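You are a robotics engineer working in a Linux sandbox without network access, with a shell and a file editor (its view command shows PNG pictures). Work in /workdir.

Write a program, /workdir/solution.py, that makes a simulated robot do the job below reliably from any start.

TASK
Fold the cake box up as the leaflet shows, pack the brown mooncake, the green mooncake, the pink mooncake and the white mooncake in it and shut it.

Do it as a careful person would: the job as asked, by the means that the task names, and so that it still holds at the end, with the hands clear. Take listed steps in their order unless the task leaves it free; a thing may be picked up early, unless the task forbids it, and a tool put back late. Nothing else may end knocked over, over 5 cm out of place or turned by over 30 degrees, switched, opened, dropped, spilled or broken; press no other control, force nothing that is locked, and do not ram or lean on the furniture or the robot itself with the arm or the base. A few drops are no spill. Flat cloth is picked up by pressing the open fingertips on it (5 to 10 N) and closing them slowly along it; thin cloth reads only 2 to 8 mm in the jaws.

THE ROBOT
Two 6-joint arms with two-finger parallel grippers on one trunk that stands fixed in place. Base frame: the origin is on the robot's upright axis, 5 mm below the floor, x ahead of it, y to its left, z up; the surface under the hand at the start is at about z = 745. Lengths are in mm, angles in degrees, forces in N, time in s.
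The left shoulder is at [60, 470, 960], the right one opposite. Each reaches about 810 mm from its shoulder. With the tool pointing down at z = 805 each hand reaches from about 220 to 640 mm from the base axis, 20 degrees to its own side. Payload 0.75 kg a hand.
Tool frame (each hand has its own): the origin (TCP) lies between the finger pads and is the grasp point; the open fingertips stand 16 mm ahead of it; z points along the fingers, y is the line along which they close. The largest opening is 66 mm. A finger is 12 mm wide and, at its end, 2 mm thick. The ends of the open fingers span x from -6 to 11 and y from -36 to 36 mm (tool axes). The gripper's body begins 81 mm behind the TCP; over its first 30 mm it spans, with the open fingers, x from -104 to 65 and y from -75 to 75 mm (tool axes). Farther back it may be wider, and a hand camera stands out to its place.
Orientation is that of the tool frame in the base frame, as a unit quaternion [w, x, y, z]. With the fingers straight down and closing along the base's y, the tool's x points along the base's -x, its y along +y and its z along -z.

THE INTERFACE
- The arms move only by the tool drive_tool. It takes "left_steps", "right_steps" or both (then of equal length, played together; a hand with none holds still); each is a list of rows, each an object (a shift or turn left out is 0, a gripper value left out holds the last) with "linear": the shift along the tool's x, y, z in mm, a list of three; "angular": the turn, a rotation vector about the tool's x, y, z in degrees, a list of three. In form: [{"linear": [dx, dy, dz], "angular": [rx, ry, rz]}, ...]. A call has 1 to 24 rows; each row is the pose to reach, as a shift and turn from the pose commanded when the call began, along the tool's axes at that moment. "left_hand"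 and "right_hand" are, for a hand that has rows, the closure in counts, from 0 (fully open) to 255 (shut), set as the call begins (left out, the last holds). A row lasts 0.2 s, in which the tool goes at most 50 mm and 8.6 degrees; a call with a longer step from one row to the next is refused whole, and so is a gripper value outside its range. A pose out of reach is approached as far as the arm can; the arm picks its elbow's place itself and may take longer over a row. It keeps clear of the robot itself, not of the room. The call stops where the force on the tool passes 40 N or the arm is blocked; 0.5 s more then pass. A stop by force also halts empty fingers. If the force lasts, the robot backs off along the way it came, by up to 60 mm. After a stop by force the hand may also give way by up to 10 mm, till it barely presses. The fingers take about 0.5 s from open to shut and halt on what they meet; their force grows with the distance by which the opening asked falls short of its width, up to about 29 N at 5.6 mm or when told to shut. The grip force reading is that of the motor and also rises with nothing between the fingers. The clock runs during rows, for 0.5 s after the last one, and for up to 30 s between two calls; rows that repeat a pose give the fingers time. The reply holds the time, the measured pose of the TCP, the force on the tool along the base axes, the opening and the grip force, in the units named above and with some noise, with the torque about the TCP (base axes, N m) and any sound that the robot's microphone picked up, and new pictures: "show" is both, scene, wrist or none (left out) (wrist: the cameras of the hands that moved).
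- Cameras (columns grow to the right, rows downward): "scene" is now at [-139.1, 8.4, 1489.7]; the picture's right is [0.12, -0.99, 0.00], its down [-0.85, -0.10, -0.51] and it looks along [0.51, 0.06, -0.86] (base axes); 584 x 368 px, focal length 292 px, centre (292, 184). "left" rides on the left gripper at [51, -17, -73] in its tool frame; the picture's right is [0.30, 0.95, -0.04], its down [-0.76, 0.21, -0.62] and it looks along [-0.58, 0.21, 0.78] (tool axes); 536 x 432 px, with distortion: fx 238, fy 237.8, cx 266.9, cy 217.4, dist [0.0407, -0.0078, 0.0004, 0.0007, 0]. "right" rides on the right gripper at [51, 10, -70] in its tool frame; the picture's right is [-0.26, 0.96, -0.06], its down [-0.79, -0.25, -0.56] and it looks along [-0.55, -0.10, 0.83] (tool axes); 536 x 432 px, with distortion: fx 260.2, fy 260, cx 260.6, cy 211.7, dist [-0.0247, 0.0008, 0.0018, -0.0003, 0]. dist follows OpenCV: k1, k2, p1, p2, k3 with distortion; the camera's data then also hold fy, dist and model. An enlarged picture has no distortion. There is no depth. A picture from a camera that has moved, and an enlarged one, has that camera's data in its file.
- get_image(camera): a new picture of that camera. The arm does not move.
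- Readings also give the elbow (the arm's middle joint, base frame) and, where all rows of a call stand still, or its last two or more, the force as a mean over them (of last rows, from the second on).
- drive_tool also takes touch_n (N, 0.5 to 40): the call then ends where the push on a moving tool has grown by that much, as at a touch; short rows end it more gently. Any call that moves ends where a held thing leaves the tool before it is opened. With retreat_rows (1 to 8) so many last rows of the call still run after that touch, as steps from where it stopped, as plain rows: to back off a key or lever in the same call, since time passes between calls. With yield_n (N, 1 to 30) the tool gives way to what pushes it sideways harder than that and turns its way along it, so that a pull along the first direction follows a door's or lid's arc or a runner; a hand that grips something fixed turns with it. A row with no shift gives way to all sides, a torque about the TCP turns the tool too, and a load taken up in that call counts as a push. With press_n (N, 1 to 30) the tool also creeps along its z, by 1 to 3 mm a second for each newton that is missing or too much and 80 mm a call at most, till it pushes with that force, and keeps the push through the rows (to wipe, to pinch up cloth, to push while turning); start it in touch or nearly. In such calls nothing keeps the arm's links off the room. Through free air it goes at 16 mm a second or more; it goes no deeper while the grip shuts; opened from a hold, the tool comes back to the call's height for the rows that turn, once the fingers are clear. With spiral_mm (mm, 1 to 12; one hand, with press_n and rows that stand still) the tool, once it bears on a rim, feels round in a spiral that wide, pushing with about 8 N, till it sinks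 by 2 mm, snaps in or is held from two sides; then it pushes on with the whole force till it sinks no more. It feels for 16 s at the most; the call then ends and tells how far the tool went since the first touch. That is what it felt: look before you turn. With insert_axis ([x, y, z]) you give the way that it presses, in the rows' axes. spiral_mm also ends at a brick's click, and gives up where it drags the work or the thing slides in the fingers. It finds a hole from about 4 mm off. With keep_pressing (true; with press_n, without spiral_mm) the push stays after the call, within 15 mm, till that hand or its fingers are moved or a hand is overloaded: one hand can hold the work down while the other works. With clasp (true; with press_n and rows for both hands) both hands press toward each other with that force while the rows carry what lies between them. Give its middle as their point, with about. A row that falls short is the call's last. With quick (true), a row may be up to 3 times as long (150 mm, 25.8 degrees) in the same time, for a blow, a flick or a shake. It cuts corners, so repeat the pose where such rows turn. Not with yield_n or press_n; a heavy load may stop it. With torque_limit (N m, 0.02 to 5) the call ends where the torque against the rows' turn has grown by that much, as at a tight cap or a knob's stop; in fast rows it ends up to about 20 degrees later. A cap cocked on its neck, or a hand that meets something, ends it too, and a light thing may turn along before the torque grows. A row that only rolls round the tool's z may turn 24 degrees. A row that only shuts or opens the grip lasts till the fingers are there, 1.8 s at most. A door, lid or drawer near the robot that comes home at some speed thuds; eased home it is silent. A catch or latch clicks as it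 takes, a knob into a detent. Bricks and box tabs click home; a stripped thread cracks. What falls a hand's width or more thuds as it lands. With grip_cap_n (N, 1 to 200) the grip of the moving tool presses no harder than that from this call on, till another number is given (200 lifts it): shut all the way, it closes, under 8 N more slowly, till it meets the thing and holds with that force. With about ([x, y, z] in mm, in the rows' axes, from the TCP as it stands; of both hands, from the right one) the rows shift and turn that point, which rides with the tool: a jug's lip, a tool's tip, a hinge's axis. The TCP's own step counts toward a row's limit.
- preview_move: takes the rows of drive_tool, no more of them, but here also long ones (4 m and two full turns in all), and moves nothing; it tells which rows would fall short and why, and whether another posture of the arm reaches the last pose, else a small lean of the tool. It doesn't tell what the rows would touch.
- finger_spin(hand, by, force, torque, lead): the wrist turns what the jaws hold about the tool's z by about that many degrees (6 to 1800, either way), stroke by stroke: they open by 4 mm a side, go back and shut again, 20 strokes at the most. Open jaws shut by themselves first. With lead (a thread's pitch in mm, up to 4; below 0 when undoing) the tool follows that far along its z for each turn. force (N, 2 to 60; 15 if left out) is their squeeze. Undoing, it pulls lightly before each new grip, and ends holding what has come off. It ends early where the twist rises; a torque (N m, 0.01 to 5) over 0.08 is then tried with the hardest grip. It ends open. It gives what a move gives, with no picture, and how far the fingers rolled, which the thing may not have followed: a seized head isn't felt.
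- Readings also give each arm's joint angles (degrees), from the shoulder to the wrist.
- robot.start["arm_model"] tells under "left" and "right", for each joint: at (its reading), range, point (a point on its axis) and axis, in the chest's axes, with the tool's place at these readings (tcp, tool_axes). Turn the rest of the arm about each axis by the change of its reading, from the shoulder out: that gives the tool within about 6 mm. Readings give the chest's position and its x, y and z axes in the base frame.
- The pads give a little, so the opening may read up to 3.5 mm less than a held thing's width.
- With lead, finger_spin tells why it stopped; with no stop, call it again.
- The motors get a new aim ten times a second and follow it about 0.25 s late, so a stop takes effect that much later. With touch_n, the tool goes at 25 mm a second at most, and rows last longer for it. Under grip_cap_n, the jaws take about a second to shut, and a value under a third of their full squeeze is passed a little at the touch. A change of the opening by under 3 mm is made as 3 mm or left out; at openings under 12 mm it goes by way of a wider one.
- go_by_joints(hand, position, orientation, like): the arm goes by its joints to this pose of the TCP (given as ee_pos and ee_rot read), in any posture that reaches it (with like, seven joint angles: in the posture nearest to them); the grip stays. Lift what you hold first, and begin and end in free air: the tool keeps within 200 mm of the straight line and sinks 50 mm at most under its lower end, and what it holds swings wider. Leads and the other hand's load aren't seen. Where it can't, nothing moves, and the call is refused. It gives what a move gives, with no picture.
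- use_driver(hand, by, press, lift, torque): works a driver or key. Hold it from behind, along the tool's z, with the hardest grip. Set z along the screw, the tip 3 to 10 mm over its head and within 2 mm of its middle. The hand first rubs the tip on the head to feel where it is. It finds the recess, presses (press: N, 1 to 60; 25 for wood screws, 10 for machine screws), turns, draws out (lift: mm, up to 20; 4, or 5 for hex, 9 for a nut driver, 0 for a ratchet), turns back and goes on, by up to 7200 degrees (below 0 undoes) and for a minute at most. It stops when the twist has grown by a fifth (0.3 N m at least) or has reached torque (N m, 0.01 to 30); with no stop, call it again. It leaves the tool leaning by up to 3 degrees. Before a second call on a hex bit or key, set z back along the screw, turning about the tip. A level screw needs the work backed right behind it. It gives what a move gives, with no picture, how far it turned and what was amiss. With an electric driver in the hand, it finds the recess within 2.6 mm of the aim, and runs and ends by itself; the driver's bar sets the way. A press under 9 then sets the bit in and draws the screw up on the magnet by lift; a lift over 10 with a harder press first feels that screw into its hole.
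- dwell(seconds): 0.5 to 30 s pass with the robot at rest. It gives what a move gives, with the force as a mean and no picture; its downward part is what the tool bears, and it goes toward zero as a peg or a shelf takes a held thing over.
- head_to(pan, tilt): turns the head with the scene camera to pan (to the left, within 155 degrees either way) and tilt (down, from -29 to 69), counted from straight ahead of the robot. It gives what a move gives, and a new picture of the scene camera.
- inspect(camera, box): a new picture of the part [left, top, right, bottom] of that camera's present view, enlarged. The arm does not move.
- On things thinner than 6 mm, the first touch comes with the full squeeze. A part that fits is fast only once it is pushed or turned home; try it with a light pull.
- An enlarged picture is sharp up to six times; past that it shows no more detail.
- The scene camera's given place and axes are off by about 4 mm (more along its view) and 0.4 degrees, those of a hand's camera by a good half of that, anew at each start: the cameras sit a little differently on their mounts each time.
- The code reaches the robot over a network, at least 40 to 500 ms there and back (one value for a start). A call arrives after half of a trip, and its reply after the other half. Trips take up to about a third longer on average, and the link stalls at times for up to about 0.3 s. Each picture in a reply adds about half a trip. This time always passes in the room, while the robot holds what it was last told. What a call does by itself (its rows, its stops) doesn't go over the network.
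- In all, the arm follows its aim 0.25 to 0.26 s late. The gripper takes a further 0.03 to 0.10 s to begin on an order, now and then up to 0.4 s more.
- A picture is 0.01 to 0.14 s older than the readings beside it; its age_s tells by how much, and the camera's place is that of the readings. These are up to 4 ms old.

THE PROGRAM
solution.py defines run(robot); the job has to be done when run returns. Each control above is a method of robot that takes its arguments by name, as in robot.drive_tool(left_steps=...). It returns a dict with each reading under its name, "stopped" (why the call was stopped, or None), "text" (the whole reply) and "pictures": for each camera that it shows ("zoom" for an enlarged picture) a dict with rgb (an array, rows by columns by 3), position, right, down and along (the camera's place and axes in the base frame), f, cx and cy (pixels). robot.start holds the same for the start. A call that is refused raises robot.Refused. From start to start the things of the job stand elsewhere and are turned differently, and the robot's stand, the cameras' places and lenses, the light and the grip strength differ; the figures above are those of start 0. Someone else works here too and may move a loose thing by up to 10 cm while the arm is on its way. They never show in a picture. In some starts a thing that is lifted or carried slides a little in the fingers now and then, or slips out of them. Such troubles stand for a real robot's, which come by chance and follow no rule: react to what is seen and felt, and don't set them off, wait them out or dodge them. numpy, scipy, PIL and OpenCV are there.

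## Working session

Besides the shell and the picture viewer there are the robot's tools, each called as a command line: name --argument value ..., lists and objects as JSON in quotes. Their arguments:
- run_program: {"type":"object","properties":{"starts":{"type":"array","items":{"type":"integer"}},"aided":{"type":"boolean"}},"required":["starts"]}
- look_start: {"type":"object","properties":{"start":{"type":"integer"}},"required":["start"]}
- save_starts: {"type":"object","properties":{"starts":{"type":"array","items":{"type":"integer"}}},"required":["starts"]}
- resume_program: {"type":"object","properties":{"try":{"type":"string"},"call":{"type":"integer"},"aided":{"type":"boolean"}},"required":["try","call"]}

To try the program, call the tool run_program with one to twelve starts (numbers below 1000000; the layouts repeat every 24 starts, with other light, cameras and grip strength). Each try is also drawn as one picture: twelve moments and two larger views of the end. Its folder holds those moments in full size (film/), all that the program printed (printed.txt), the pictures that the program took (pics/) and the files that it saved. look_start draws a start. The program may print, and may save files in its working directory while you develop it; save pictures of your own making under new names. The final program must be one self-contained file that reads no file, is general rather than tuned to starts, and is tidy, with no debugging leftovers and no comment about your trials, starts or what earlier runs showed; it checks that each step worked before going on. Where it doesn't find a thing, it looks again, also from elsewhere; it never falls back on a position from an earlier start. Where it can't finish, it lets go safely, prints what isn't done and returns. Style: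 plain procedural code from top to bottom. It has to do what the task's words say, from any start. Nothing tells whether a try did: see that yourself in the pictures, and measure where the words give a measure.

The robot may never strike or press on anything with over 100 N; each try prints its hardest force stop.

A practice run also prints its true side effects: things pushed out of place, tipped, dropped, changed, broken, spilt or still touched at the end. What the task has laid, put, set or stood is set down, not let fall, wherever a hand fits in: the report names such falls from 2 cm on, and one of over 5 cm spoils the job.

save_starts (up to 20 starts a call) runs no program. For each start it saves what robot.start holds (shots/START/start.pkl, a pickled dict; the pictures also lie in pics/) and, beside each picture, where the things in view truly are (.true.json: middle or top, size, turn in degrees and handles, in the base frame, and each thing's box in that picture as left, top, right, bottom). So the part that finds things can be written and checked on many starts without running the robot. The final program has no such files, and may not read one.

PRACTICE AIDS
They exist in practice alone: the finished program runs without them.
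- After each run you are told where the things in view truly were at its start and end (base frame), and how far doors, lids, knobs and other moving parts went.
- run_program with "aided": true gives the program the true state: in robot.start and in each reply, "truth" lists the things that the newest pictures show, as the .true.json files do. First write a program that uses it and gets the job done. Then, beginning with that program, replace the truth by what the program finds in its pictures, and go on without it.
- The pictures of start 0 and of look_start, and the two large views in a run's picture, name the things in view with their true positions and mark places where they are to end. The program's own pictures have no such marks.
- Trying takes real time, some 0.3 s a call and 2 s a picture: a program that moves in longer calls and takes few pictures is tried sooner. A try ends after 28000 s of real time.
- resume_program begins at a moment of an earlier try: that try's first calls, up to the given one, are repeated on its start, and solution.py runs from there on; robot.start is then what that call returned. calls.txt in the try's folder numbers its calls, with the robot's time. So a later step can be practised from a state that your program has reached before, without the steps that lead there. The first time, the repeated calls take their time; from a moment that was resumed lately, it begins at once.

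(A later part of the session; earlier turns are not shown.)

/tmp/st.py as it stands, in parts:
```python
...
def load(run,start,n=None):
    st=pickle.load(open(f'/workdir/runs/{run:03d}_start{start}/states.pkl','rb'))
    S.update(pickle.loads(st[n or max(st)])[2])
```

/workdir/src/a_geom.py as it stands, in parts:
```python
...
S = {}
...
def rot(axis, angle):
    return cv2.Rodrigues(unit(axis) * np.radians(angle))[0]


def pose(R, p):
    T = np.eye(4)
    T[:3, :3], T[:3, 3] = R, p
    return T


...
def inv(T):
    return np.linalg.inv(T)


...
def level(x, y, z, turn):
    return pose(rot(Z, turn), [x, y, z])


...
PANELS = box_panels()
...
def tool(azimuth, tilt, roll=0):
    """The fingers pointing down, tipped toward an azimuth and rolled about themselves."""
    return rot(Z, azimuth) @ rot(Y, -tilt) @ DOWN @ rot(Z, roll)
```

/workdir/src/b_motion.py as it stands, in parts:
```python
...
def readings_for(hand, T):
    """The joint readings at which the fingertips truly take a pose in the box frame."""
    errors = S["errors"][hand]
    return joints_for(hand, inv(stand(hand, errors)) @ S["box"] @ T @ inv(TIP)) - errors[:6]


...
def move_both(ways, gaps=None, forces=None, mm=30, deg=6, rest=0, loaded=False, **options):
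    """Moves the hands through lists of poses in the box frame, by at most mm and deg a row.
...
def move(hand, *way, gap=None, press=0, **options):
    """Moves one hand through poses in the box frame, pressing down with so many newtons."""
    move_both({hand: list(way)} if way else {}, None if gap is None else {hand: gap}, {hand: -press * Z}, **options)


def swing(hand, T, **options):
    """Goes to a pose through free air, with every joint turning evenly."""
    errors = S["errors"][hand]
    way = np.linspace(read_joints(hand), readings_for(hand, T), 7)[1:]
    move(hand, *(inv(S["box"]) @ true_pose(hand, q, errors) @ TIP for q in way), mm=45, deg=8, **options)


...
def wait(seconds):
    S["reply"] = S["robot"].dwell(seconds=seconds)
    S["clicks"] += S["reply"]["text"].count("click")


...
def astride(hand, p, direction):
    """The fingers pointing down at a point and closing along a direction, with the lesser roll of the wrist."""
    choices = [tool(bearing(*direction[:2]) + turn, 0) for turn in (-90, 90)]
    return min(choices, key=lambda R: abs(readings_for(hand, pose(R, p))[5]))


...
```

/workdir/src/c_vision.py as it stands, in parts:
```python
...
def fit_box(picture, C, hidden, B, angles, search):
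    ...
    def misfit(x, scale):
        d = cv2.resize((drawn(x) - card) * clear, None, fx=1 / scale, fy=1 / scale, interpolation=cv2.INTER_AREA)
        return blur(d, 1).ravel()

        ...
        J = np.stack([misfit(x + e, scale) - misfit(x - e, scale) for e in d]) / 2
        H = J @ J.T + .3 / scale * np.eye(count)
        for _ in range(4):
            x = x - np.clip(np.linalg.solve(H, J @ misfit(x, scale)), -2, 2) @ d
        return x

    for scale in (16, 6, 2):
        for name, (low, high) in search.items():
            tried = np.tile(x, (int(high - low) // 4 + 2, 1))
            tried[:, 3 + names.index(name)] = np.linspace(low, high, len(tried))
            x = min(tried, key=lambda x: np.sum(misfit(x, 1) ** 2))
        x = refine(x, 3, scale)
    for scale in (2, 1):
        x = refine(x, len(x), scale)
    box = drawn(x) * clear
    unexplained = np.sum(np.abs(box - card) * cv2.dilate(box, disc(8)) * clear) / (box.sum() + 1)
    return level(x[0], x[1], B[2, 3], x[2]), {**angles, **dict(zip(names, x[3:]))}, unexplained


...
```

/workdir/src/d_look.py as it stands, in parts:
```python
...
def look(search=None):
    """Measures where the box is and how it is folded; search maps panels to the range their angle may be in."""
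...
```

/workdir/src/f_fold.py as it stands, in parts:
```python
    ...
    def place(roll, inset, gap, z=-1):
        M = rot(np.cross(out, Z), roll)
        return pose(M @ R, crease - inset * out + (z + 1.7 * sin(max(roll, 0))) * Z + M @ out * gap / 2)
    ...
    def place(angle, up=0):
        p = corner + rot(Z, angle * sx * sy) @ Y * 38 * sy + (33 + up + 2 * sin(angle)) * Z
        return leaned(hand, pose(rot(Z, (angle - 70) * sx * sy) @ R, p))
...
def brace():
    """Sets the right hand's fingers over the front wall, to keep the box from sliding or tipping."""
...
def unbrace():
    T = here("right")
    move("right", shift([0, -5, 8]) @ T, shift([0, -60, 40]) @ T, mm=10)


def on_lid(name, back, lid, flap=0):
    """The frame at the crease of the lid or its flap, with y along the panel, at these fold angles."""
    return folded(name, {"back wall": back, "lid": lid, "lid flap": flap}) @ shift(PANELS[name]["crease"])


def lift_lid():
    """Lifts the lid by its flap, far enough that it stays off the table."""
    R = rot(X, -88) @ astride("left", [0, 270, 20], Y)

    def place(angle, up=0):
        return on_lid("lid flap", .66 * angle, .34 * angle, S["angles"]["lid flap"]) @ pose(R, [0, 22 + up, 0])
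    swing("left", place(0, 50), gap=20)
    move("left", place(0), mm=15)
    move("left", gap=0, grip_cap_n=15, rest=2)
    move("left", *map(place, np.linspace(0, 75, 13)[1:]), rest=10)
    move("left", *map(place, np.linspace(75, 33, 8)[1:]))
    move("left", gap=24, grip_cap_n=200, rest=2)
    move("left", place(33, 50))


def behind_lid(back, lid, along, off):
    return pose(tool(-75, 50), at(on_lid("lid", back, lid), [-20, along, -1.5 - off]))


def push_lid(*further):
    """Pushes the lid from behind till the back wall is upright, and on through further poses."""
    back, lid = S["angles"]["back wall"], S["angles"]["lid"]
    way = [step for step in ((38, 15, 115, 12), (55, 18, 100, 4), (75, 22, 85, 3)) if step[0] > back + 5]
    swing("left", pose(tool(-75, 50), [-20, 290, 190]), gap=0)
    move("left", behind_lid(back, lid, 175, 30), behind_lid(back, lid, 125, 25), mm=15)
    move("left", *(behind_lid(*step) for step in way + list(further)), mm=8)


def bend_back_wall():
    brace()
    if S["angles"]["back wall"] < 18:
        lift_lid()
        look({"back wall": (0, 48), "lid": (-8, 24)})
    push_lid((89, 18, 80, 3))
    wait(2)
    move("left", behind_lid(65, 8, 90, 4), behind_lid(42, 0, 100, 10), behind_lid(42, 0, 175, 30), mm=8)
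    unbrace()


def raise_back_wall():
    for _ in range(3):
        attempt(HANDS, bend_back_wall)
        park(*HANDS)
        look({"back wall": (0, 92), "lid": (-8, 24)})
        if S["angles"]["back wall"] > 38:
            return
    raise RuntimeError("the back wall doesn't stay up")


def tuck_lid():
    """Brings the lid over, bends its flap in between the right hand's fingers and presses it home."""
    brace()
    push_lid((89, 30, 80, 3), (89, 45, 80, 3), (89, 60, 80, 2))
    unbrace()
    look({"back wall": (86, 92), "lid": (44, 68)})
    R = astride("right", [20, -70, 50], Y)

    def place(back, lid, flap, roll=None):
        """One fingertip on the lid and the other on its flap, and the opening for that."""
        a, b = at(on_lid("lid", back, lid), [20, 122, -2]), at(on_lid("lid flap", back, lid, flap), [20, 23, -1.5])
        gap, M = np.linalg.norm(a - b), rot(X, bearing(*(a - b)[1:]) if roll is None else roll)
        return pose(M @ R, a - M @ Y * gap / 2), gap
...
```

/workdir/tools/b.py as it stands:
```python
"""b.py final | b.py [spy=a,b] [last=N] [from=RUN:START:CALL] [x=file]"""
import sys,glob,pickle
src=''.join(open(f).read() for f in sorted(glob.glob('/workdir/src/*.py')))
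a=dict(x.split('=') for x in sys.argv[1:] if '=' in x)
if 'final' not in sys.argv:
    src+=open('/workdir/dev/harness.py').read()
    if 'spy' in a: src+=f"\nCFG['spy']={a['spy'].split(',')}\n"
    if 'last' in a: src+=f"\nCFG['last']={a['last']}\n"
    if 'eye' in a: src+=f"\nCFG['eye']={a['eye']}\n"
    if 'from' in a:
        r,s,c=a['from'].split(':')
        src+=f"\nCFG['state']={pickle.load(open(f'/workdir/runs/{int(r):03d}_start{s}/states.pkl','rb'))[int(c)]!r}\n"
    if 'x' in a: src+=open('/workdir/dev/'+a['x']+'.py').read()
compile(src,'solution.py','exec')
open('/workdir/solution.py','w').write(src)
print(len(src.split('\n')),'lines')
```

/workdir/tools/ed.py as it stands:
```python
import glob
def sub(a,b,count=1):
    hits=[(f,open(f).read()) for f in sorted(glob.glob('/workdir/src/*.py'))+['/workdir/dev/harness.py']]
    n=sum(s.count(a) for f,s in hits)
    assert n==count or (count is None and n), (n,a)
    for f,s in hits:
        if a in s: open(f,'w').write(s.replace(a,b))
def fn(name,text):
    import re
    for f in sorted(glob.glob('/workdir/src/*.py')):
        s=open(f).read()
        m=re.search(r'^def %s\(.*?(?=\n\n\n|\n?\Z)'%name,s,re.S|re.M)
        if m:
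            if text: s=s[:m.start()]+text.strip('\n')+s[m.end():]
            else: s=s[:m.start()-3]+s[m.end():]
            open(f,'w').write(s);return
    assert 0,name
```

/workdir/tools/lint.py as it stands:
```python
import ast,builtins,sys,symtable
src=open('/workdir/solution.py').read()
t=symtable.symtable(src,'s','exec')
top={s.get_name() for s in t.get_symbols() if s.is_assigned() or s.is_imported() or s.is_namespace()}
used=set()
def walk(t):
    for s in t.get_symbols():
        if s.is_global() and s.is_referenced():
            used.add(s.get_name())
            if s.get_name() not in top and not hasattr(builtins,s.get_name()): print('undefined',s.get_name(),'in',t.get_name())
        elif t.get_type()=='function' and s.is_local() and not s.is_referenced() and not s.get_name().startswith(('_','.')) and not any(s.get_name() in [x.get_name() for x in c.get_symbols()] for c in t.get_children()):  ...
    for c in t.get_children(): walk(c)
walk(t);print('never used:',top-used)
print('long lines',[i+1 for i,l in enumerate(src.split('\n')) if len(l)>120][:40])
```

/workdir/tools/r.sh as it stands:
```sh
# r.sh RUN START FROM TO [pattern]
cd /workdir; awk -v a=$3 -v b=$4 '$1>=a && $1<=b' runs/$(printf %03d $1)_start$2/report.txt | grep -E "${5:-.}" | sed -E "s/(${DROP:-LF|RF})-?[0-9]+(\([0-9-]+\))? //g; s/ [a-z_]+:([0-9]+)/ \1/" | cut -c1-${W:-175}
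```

View /tmp/a.png

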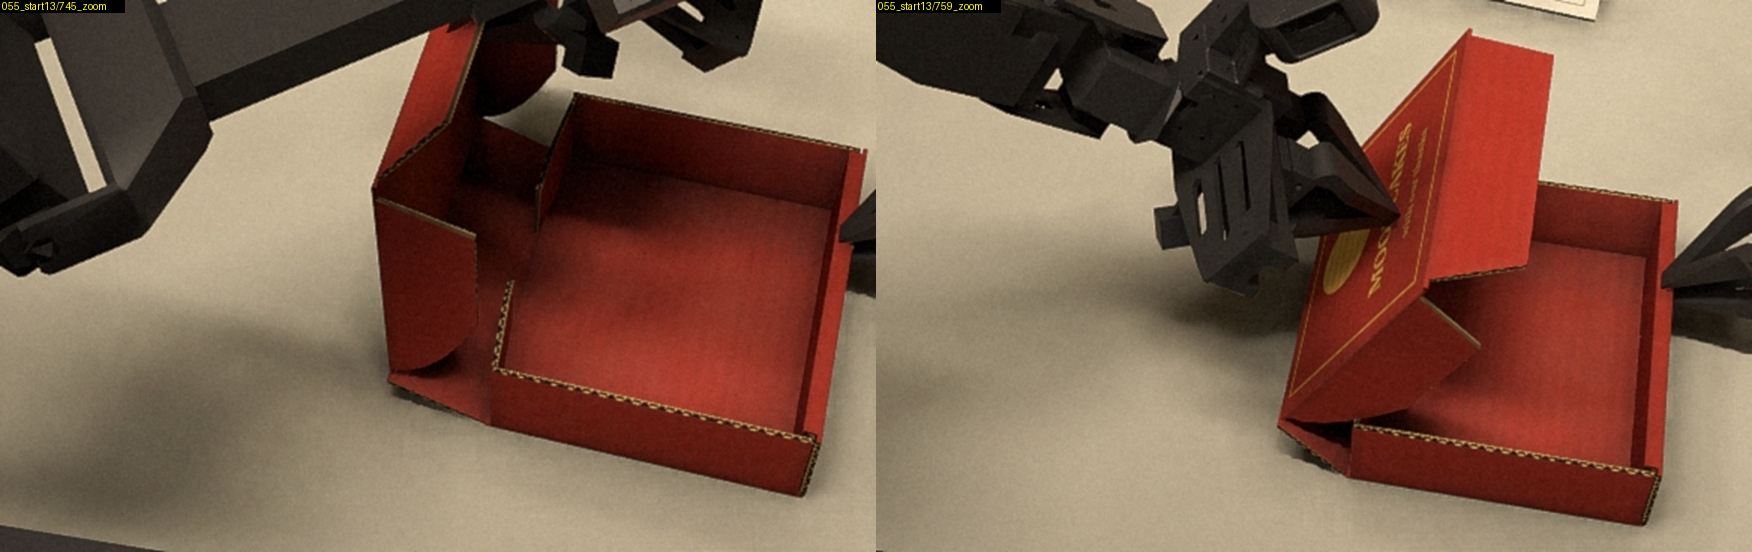

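```bash
cd /workdir && cat /tmp/st.py; cat > /tmp/v1.py <<'E'
exec(open('/tmp/st.py').read())
load(55,13,667)
R = rot(X, -88) @ astride("left", [0, 270, 20], Y)
for bx,by in ((388,-18),(445,-20),(385,30)):
  S['box']=level(bx,by,745,0)
  for a in (0,30,45,55,65,75):
    for f in (58,45):
      T=on_lid("lid flap", .66 * a, .34 * a, f) @ pose(R, [0, 22, 0])
      print(bx,by,a,f,readings_for('left',T).round(0))
E
python3 /tmp/v1.py
```

```text
import pickle,glob,sys
for f in sorted(glob.glob('/workdir/src/*.py')): exec(open(f).read())
np.set_printoptions(suppress=True,precision=1,linewidth=200)
def load(run,start,n=None):
    st=pickle.load(open(f'/workdir/runs/{run:03d}_start{start}/states.pkl','rb'))
    S.update(pickle.loads(st[n or max(st)])[2])
388 -18 0 58 [ 16.  26. 123.  57.  35. -31.]
388 -18 0 45 [  9.  31. 124.  74.  45. -54.]
388 -18 30 58 [ 35.  18. 104.   2.  58.  35.]
388 -18 30 45 [ 29.  14. 111.  17.  49.  20.]
388 -18 45 58 [44. 25. 86. -9. 80. 47.]
388 -18 45 45 [39. 18. 95.  0. 68. 40.]
388 -18 55 58 [ 49.  33.  70. -14.  95.  50.]
388 -18 55 45 [45. 25. 81. -6. 82. 47.]
388 -18 65 58 [ 53.  46.  49. -20. 113.  50.]
388 -18 65 45 [ 50.  35.  63. -12.  98.  50.]
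388 -18 75 58 [ 57.  66.  11. -32. 136.  39.]
388 -18 75 45 [ 54.  51.  36. -18. 119.  48.]
445 -20 0 58 [ 14.  32. 109.  49.  41. -23.]
445 -20 0 45 [  8.  36. 111.  67.  48. -44.]
445 -20 30 58 [31. 26. 91.  2. 63. 31.]
445 -20 30 45 [25. 22. 98. 16. 54. 18.]
445 -20 45 58 [40. 33. 71. -9. 85. 42.]
445 -20 45 45 [35. 27. 82.  0. 73. 36.]
445 -20 55 58 [ 45.  43.  53. -16. 101.  44.]
445 -20 55 45 [41. 34. 66. -7. 88. 42.]
445 -20 65 58 [ 49.  65.  11. -26. 128.  36.]
445 -20 65 45 [ 46.  46.  43. -14. 106.  44.]
445 -20 75 58 [ 52.  67.  11. -34. 133.  35.]
445 -20 75 45 [ 50.  64.  11. -23. 127.  39.]
385 30 0 58 [  8.  24. 126.  55.  38. -37.]
385 30 0 45 [  0.  30. 126.  69.  47. -57.]
385 30 30 58 [ 30.  13. 111.   2.  56.  30.]
385 30 30 45 [ 22.  10. 117.  18.  49.  12.]
385 30 45 58 [ 40.  19.  95. -10.  75.  44.]
385 30 45 45 [ 34.  13. 103.   0.  65.  35.]
385 30 55 58 [ 46.  26.  83. -15.  89.  49.]
385 30 55 45 [41. 18. 91. -7. 78. 44.]
385 30 65 58 [ 50.  35.  67. -20. 104.  50.]
385 30 65 45 [ 47.  27.  77. -13.  92.  48.]
385 30 75 58 [ 54.  48.  46. -26. 121.  47.]
385 30 75 45 [ 52.  38.  59. -18. 108.  50.]
```

```bash
cd /workdir && cat > /tmp/p.py <<'E'
import sys;sys.path.insert(0,'tools')
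from ed import *
sub('''            tried[:, 3 + names.index(name)] = np.linspace(low, high, len(tried))
            x = min(tried, key=lambda x: np.sum(misfit(x, 1) ** 2))
''','''XXX
''')
sub('''            tried = np.tile(x, (int(high - low) // 4 + 2, 1))
XXX
''','''            alone = np.r_[0, 0, 0, [other == name for other in names]]
            beyond = np.r_[0, 0, 0, [other in search and PANELS[other]["parent"] == name for other in names]]
            for change in np.unique([alone, alone - beyond], axis=0)[::-1]:
                tried = [x + (angle - x @ alone) * change for angle in np.linspace(low, high, int(high - low) // 4 + 2)]
                x = min(tried, key=lambda x: np.sum(misfit(x, 1) ** 2))
''')
sub('''np.linspace(0, 75, 13)[1:]), rest=10)
    move("left", *map(place, np.linspace(75, 33, 8)[1:]))
    move("left", gap=24, grip_cap_n=200, rest=2)
    move("left", place(33, 50))''','''np.linspace(0, 57, 11)[1:]), rest=10)
    move("left", *map(place, np.linspace(57, 20, 8)[1:]))
    move("left", gap=24, grip_cap_n=200, rest=2)
    move("left", place(20, 50))''')
sub('.66 * angle, .34 * angle','.62 * angle, .38 * angle')
fn('push_lid','''def push_lid():
    """Pushes the lid from behind, ever nearer to its crease, till the back wall is upright."""
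    back, lid = S["angles"]["back wall"], S["angles"]["lid"]
    way = [(38, 15, 110, 10), (48, 20, 75, 4), (58, 22, 45, 3), (72, 20, 25, 3), (89, 12, 20, 2)]
    swing("left", pose(tool(-75, 50), [-20, 330, 170]), gap=0)
    move("left", behind_lid(back, lid, 185, 30), behind_lid(back, lid, 125, min(25, back + lid)), mm=15)
    way = [behind_lid(*step) for step in way if step[0] + step[1] > min(back + lid + 5, 90)]
    move_both({"left": way, "right": [inv(S["box"]) @ S["aim"]["right"]]}, None, {"left": -4 * Y, "right": 3 * Y - 8 * Z}, mm=8)
''')
fn('bend_back_wall','''def bend_back_wall():
    brace()
    if S["angles"]["back wall"] + S["angles"]["lid"] < 9:
        lift_lid()
        look({"back wall": (0, 32), "lid": (-8, 24)})
    if S["angles"]["back wall"] + S["angles"]["lid"] > 7:
        push_lid()
        wait(2)
        move("left", behind_lid(68, 8, 50, 4), behind_lid(42, 0, 100, 10), behind_lid(42, 0, 175, 30), mm=8)
    unbrace()
''')
sub('''    push_lid((89, 30, 80, 3), (89, 45, 80, 3), (89, 60, 80, 2))
''','''    push_lid()
    move("left", behind_lid(89, 30, 38, 0), behind_lid(89, 45, 55, 0), behind_lid(89, 60, 70, 1), mm=6, press=2)
''')
sub('''look({"back wall": (0, 92), "lid": (-8, 24)})''','''look({"back wall": (0, 92), "lid": (-8, 40)})''')
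E
python3 /tmp/p.py && python3 tools/lint.py | tail -3; python3 tools/b.py spy=bend_back_wall,tuck_lid from=55:13:667
```

```text
unused name in run
never used: {'flower', 'run', 'panel_faces'}
long lines [545, 620, 665, 716, 877, 915, 1002, 1030, 1107, 1128, 1345, 1378, 1405, 1421, 1427, 1438, 1440, 1442, 1449, 1465, 1474, 1507]
1513 lines
```

resume_program --try "055_start13" --call 667 --aided true

```text
start 13: the program ran to its end; ended at 1413 s after 155 calls; force stops 0; side effects: none; picture: runs/056_start13/film.png
truly, at the start (base frame, mm): cake box middle [433.0, 76.0, 742.0], turned 20.0 degrees; brown mooncake middle [263.0, -230.0, 755.0], turned 6.0 degrees; cake box inside top [433.0, 77.0, 744.0], turned 20.0 degrees; green mooncake middle [437.0, -328.0, 755.0], turned -60.0 degrees; pink mooncake middle [557.0, -183.0, 755.0], turned 54.0 degrees; white mooncake middle [360.0, -149.0, 755.0], turned 117.0 degrees; cake box left side middle [328.0, 37.0, 742.0], turned to -0.0 degrees (shut 90.0, open 0.0); cake box left back ear middle [293.0, 133.0, 742.0], turned to 0.0 degrees (shut 90.0, open 0.0); cake box left front ear middle [363.0, -59.0, 742.0], turned to -0.0 degrees (shut 90.0, open 0.0); cake box back wall middle [398.0, 172.0, 742.0], turned to -0.0 degrees (shut 90.0, open 0.0); cake box left lid wing middle [269.0, 231.0, 742.0], turned to 0.0 degrees (shut 90.0, open 0.0); cake box front wall middle [468.0, -21.0, 742.0], turned to -0.0 degrees (shut 90.0, open 0.0); cake box wall top middle [478.0, -48.0, 742.0], turned to -0.0 degrees (shut 90.0, open 0.0); cake box lid middle [365.0, 263.0, 742.0], turned to 0.0 degrees (shut 90.0, open 0.0); cake box inner wall middle [488.0, -74.0, 742.0], turned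 to -0.0 degrees (shut 90.0, open 0.0); cake box right side middle [539.0, 114.0, 742.0], turned to -0.0 degrees (shut 90.0, open 0.0)
truly, at the end (base frame, mm): cake box middle [381.0, -25.0, 742.0], turned -3.0 degrees
truly, parts that move: cake box left side turns from 90 (shut) to 0 (open) degrees: -0 at the start, -0 to 89.4 on the way, 89.4 at the end; cake box left back ear turns from 90 (shut) to 0 (open) degrees: 0 at the start, 0 to 90.1 on the way, 89.5 at the end; cake box left front ear turns from 90 (shut) to 0 (open) degrees: -0 at the start, -0 to 107.6 on the way, 89.6 at the end; cake box back wall turns from 90 (shut) to 0 (open) degrees: -0 at the start, -0.9 to 90.5 on the way, 88.8 at the end; cake box left lid wing turns from 90 (shut) to 0 (open) degrees: 0 at the start, 0 to 160.2 on the way, 92.8 at the end; cake box front wall turns from 90 (shut) to 0 (open) degrees: -0 at the start, -0.6 to 91.8 on the way, 89.5 at the end; cake box wall top turns from 90 (shut) to 0 (open) degrees: -0 at the start, -0 to 84.1 on the way, 83.8 at the end; cake box lid turns from 90 (shut) to 0 (open) degrees: 0 at the start, -0.1 to 92.2 on the way, 92.2 at the end
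done
```

```bash
cd /workdir && DROP='LF|RF|LS|RS|FW|WT|IW' W=190 sh tools/r.sh 56 13 667 900 | grep -v "^[0-9]* \. 8[0-9][0-9] " 
```

```text
669 . 1198 | r 26.2,-102.5,98.7 e -3.8,0.5,-1.3 g11/0 F -2,-2,-2 | LB84 RB84 LW93 FL59 box -4,-0,-1 y-0 t0
671 . 1199 | r 29.7,-79.9,51.4 e -0.3,-0.9,-0.6 g11/0 F -2,-2,-0 | LB84 RB84 box -4,-0,-1 y-0 t0
673 . 1200 | r 30.7,-74.1,51.3 e 0.7,-1.1,-0.7 g11/0 F 0,0,-1 | LB84 RB84 box -3,1,-1 y-0 t0
675 . 1201 | r 31.4,-73.9,46.1 e 1.4,-0.9,-0.9 g13/5 F 4,4,5 | LB84 RB84 box -3,2,-1 y-0 t0
677 . 1220 | l -0.8,310.6,60.2 e -0.8,1.5,0.7 g20/0 F -2,1,-2 | LB84 RB84 LW93 RW91 FL59 box -3,2,-1 y-0 t0
679 . 1221 | l 1.6,282.2,16.5 e 1.6,-0.4,-0.6 g20/0 F -0,0,0 | LW93 RW91 FL59 box -3,2,-1 y-0 t0
681 . 1222 | l 2.2,282.3,15.8 e 2.2,-0.4,-1.3 g2/14 F -0,0,-1 | LW93 RW91 FL60 box -3,2,-1 y-0 t0
683 . 1223 | l 0.6,189.0,168.1 e 0.6,2.0,-0.2 g2/14 F 0,1,-1 | LID16 LW93 RW91 FL62 box -3,2,-1 y1 t0
685 . 1224 | l 1.8,266.2,81.0 e 1.8,0.5,0.9 g2/14 F -1,1,-0 | LID3 LW93 RW91 FL61 box -3,2,-1 y-0 t0
687 . 1225 | l 1.9,265.9,80.4 e 1.9,0.1,0.4 g24/0 F -0,0,2 | LID2 LW93 RW91 FL59 box -3,2,-1 y-0 t0
689 . 1226 | l 0.4,276.7,127.3 e 0.4,0.5,-1.7 g24/0 F 2,-1,-4 | LID2 LW93 RW91 FL59 box -3,2,-1 y-0 t0
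691 L 1247 t1208 at 389,-15,-1 m0.02 LB85 RB85 BW11 LID6(2) LW93 RW91 FL58 | box -4,-1,-1 y-0 t0
692 . 1237 | l -20.2,330.9,168.2 e -0.2,0.9,-1.8 g0/17 F 0,-1,-4 | LB84 RB85 LID2 LW93 RW91 FL59 box -4,-1,-1 y-0 t0
694 . 1238 | l -19.0,254.4,25.7 e 1.0,3.0,-1.8 g0/17 F -1,2,0 | LB84 RB85 LID3 LW93 RW91 FL59 box -4,-1,-1 y-0 t0
697 . 1240 | l -21.3,74.4,73.1 e -1.3,-2.7,3.4 g0/17 F -0,4,1 | r 30.4,-75.3,46.4 e 1.8,0.5,-0.6 g12/4 F 5,3,5 | LB90 RB90 BW90 LID14 LW93 FL59 box -3,0,-1 y-0 t0
701 . 1251 | l -19.3,266.4,125.4 e 0.7,0.9,-0.8 g0/17 F 3,-2,-1 | LID3 LW93 RW91 FL59 box -3,0,-1 y-0 t0
703 . 1206 | r 32.4,-135.6,86.2 e 2.0,-0.4,-0.2 g11/0 F 3,2,-1 | LID3 LW93 RW91 FL59 box -8,-6,-1 y-1 t0
708 L 1259 t1244 at 385,-21,-2 m0.02 LB85 RB85 BW38 LID5 LW92 RW92 FL60 | box -4,0,-1 y-0 t0
708 == step 6 t1244 real 578
709 L 757 t1244 at 385,-22,-2 m0.02 LB85 RB85 BW38 LID5(3) LW92 RW92 FL60 | box -4,0,-1 y-0 t0
711 S green 584,-371(5,-2) brown 601,-193(5,0) pink 569,-273(5,-1) white 650,-451(6,-2)
723 L 757 t1271 at 386,-22,-2 m0.03 LB85 RB85 BW38 LID5 LW92 RW92 FL60 | box -4,0,-1 y-0 t0
725 S green 584,-371(5,-2) brown 424,15(6,0) pink 569,-273(5,-1) white 649,-451(5,-2)
737 L 757 t1295 at 386,-22,-2 m0.07 LB85 RB85 BW38 LID5(3) LW92 RW92 FL60 | box -4,1,-1 y-0 t0
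739 S green 358,13(5,0) brown 424,15(6,0) pink 569,-273(5,-1) white 649,-451(5,-2)
751 L 757 t1319 at 386,-22,-1 m0.09 LB85 RB85 BW38 LID5 LW92 RW92 FL60 | box -3,-0,-1 y-1 t0
753 S green 358,13(5,0) brown 424,15(6,0) pink 421,-49(6,-1) white 650,-451(6,-2)
765 L 757 t1344 at 386,-21,-1 m0.13 LB85 RB86 BW39 LID4 LW92 RW92 FL60 | box -3,-1,-1 y-1 t0
767 S green 358,13(5,0) brown 424,15(6,0) pink 421,-49(6,-1) white 354,-46(5,-1)
767 == step 7 t1344 real 663
768 . 1198 | r 28.8,-102.2,98.1 e -1.2,0.8,-1.9 g11/0 F 0,0,-1 | LB85 RB85 BW40 LID3 LW93 RW91 FL59 box -3,-1,-1 y-1 t0
770 . 1199 | r 30.0,-79.3,51.6 e 0.0,-0.3,-0.4 g11/0 F -2,-2,-2 | LB85 RB85 BW40 RW91 box -3,-1,-1 y-1 t0
772 . 1200 | r 31.4,-74.3,50.1 e 1.4,-1.3,-1.9 g11/0 F -2,-3,-3 | LB85 RB85 BW40 RW91 box -3,0,-1 y0 t0
774 . 1201 | r 32.0,-73.6,46.3 e 2.0,-0.6,-0.7 g13/5 F 1,1,4 | LB85 RB85 BW40 RW91 box -3,0,-1 y0 t0
776 . 1237 | l -19.5,332.3,168.6 e 0.5,2.3,-1.4 g0/17 F -2,1,-4 | LB85 RB85 BW40 RW91 FL59 box -3,0,-1 y0 t0
778 . 1238 | l -20.9,226.2,95.9 e -0.9,0.5,-0.4 g0/17 F -4,3,-1 | LB85 RB85 BW40 LID3 LW93 RW91 FL59 box -3,0,-1 y0 t0
780 . 1240 | l -21.6,75.2,76.0 e -1.6,-1.9,6.3 g0/17 F -5,10,3 | r 32.5,-72.8,46.4 e 2.5,0.2,-0.6 g13/4 F 4,2,4 | LB90 RB90 BW90 LID13 LW93 RW91 FL59 box -3,1,-1 y0 t0
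782 . 1269 | l -17.1,26.4,79.3 e 2.9,7.6,-8.3 g0/17 F 2,-1,-2 | LB90 RB90 BW90 LID65 LW93 RW91 FL59 box -3,1,-1 y0 t0
784 . 1206 | r 34.1,-133.9,86.8 e 1.6,-0.9,0.5 g11/0 F 1,1,-1 | LB90 RB90 BW90 LID64 LW93 RW91 FL59 box -5,-2,-1 y-1 t0
786 L 1271 t1371 at 385,-22,-2 m0.05 LB85(90) RB86(90) BW92 LID64 LW92 RW92 FL60 | box -4,-1,-1 y-0 t0
787 . 1281 | r 18.5,-114.8,128.3 e -1.5,0.6,-0.8 g40/0 F 2,2,-5 | LB90 RB90 BW90 LID64 LW93 RW91 FL59 box -4,-1,-1 y-0 t0
789 . 1282 | r 20.6,-57.8,94.2 e 0.6,-1.4,0.4 g40/0 F -0,-0,-1 | LB90 RB90 BW90 LID68 LW93 RW91 FL59 box -4,-1,-1 y-0 t0
791 . 1285 | l 22.4,96.4,39.9 e 2.4,1.4,-0.1 g0/17 F 1,-2,-2 | LB90 RB90 BW90 LID68 LW93 RW91 FL59 box -4,-1,-1 y-0 t0
793 . 1286 | l 21.4,84.2,38.3 e 1.4,1.2,-1.7 g0/18 F 2,-2,-1 | LB90 RB90 BW90 LID68 RW91 FL59 box -4,-1,-1 y-0 t0
795 . 1290 | l 22.0,82.5,41.0 e 2.0,-0.5,1.0 g0/17 F 5,-5,-2 | r 20.1,-48.4,103.7 e 0.1,-0.8,-1.0 g37/1 F 0,-0,-0 | LB90 RB90 BW88 LID65 RW91 FL72 box -4,-1,-1 y-0 t0
797 . 1290 | l 21.5,83.0,40.5 e 1.5,0.0,0.5 g0/17 F 2,-2,-3 | r 20.2,-44.3,102.2 e 0.2,0.2,-0.6 g32/1 F 1,1,-5 | LB89 RB89 BW88 LID65 RW91 FL91 box -4,-1,-1 y-0 t0
799 . 1290 | l 21.5,83.1,40.4 e 1.5,0.1,0.4 g0/17 F 4,-3,-3 | r 20.5,-42.3,98.0 e 0.5,1.0,0.7 g30/1 F 1,0,-7 | LB89 RB89 BW87 LID68 RW91 FL108 box -4,-1,-1 y-0 t0
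801 . 1290 | l 20.8,83.1,39.9 e 0.8,0.1,-0.1 g0/17 F 4,-3,-1 | r 20.3,-45.4,88.5 e 0.3,0.4,-0.1 g30/1 F 1,0,-6 | LB89 RB89 BW87 LID72 RW91 FL108 box -4,-1,-1 y-0 t0
803 . 1290 | l 20.5,83.5,39.4 e 0.5,0.5,-0.6 g0/17 F 2,-1,-1 | r 20.4,-48.4,79.4 e 0.4,-0.1,-0.4 g30/1 F -0,-1,-7 | LB89 RB89 BW87 LID76 RW91 FL106 box -4,-1,-1 y-0 t0
805 . 1290 | l 21.3,83.4,40.0 e 1.3,0.4,0.0 g0/17 F 2,-1,-1 | r 20.6,-51.4,70.8 e 0.6,-0.9,-0.1 g30/1 F -0,-2,-5 | LB89 RB89 BW87 LID80 RW91 FL102 box -4,-1,-1 y-0 t0
807 . 1291 | r 17.9,-53.9,78.8 e -2.1,0.5,-2.0 g29/0 F 1,2,-5 | LB89 RB89 BW87 LID80 RW91 FL93 box -4,-2,-1 y-0 t0
809 . 1293 | r 17.7,-59.4,52.4 e -2.3,0.8,-0.3 g29/0 F 0,1,-0 | LB90 RB90 BW89 LID91 RW91 FL89 box -4,-2,-1 y-0 t0
811 . 1294 | r 18.1,-59.0,50.9 e -1.9,1.1,-1.8 g29/0 F 0,1,6 | LB90 RB90 BW89 LID92 RW91 FL88 box -4,-2,-1 y-0 t0
813 . 1295 | r 18.7,-62.2,89.8 e 0.6,-3.1,-0.2 g29/0 F -0,-0,-4 | LB90 RB90 BW89 LID92 RW91 FL88 box -4,-3,-1 y-1 t0
815 . 1296 | l 3.3,129.6,99.8 e 3.3,-0.4,-0.2 g0/17 F 4,-4,-1 | LB90 RB90 BW89 LID92 RW91 FL88 box -4,-3,-1 y-1 t0
822 L 1302 t1413 at 384,-25,-3 m0.08 LB85 RB86(90) BW89 LID91 LW92 RW92 FL93(88) | box -3,-0,-1 y-0 t0
822 == step 8 t1413 real 760
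```

View /workdir/runs/056_start13/film.png

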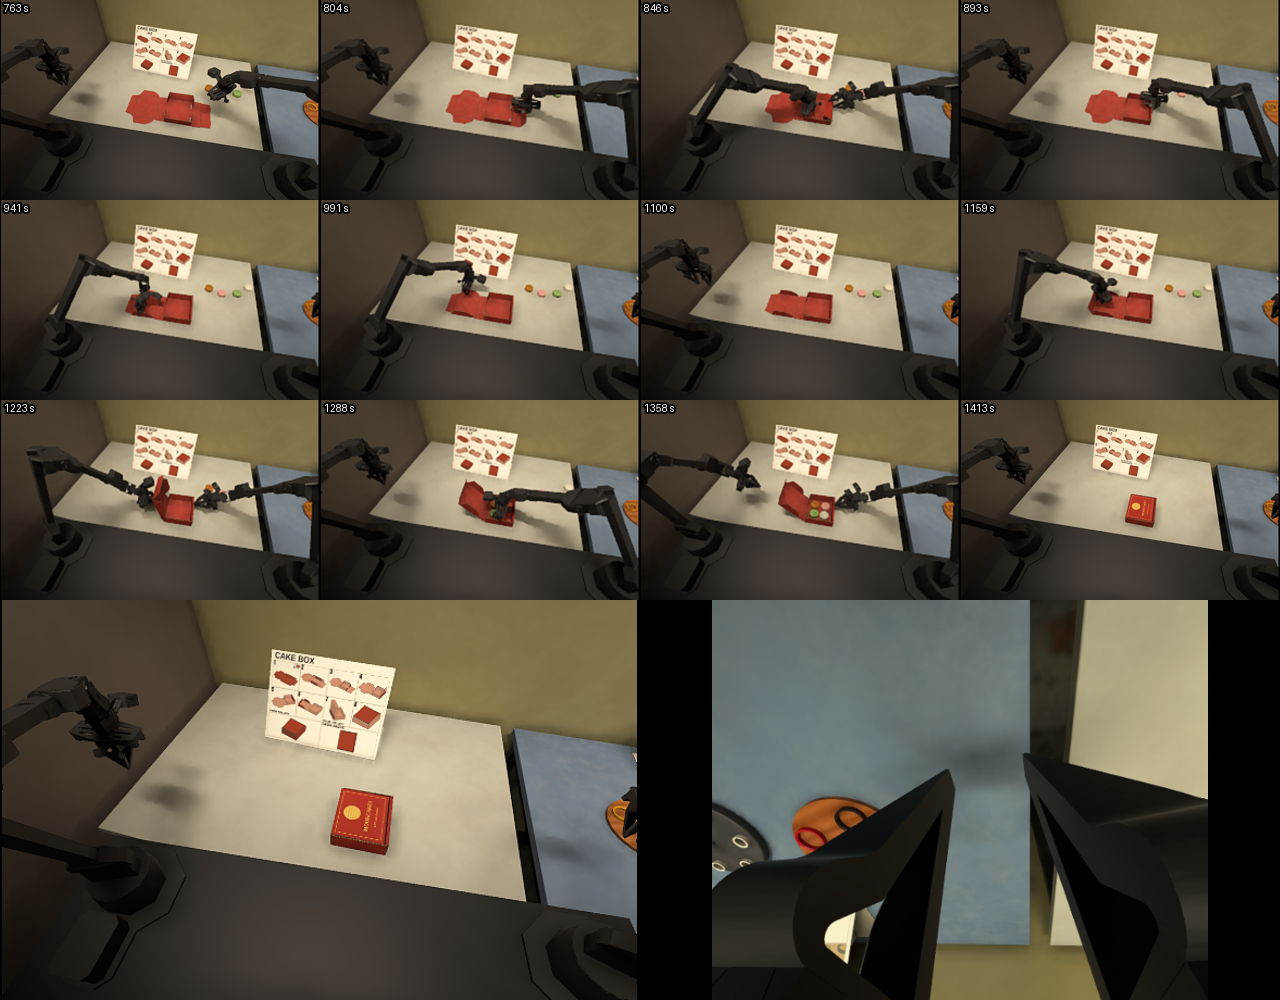

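```bash
cd /workdir && ls runs | head -8; ls runs/001*/pics | head -20; cat tools/mont.py | head -20
```

```text
003_start2
004_start12
005_start12
005_start13
005_start15
006_start12
007_start12
008_start12
import sys
from PIL import Image, ImageDraw
import os
def mont(files,out,cols=3,scale=1.0):
    ims=[Image.open(f).convert('RGB') for f in files]
    w=int(max(i.width for i in ims)*scale);h=int(max(i.height for i in ims)*scale)
    W=Image.new('RGB',(w*min(cols,len(ims)),h*((len(ims)+cols-1)//cols)))
    for k,(i,f) in enumerate(zip(ims,files)):
        i=i.resize((int(i.width*scale),int(i.height*scale)),Image.LANCZOS)
        d=ImageDraw.Draw(i);t='/'.join(f.split('/')[-3:]).replace('/pics','').replace('.png','').replace('runs/','');d.rectangle((0,0,6*len(t)+4,12),fill=0);d.text((2,0),t,fill=(255,255,0))
        W.paste(i,(w*(k%cols),h*(k//cols)))
    W.save(out)
if __name__=='__main__':
    mont(sys.argv[3:],'/tmp/a.png',int(sys.argv[1]),float(sys.argv[2]))ls: cannot access 'runs/001*/pics': No such file or directory
```

```bash
cd /workdir && ls runs/003_start2/pics | grep png | head -20; python3 - <<'E'
import pickle
L=pickle.load(open('runs/054_start13/looks.pkl','rb'))
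print(list(L[-1]['truth']))
print(L[-1]['truth']['brown mooncake'])
E
df -h /workdir | tail -1; nproc; ls shots | tr '\n' ' '
```

```text
000_left.png
000_right.png
000_scene.png
001_left.png
001_scene.png
002_zoom.png
003_zoom.png
004_zoom.png
005_zoom.png
006_zoom.png
007_zoom.png
008_zoom.png
['cake box', 'brown mooncake', 'inside', 'green mooncake', 'pink mooncake', 'white mooncake', 'lid flap', 'inner wall', 'lid', 'right wing', 'left front ear', 'wall top', 'left wing', 'front wall', 'right back ear', 'back wall', 'right side', 'left back ear', 'right front ear', 'left side', 'leaflet']
{'name': 'brown mooncake', 'centre': [596.0, -193.0, 755.0], 'size': [52.0, 52.0, 28.0], 'yaw': -66.0, 'tilt': 0, 'foot_top_z': [741.0, 769.0], 'n': 463}
/dev/vda        252G  3.6G   78G   5% /
2
0 1 10 11 12 13 14 15 16 17 18 19 2 20 21 22 23 3 4 5 6 7 8 9 
```

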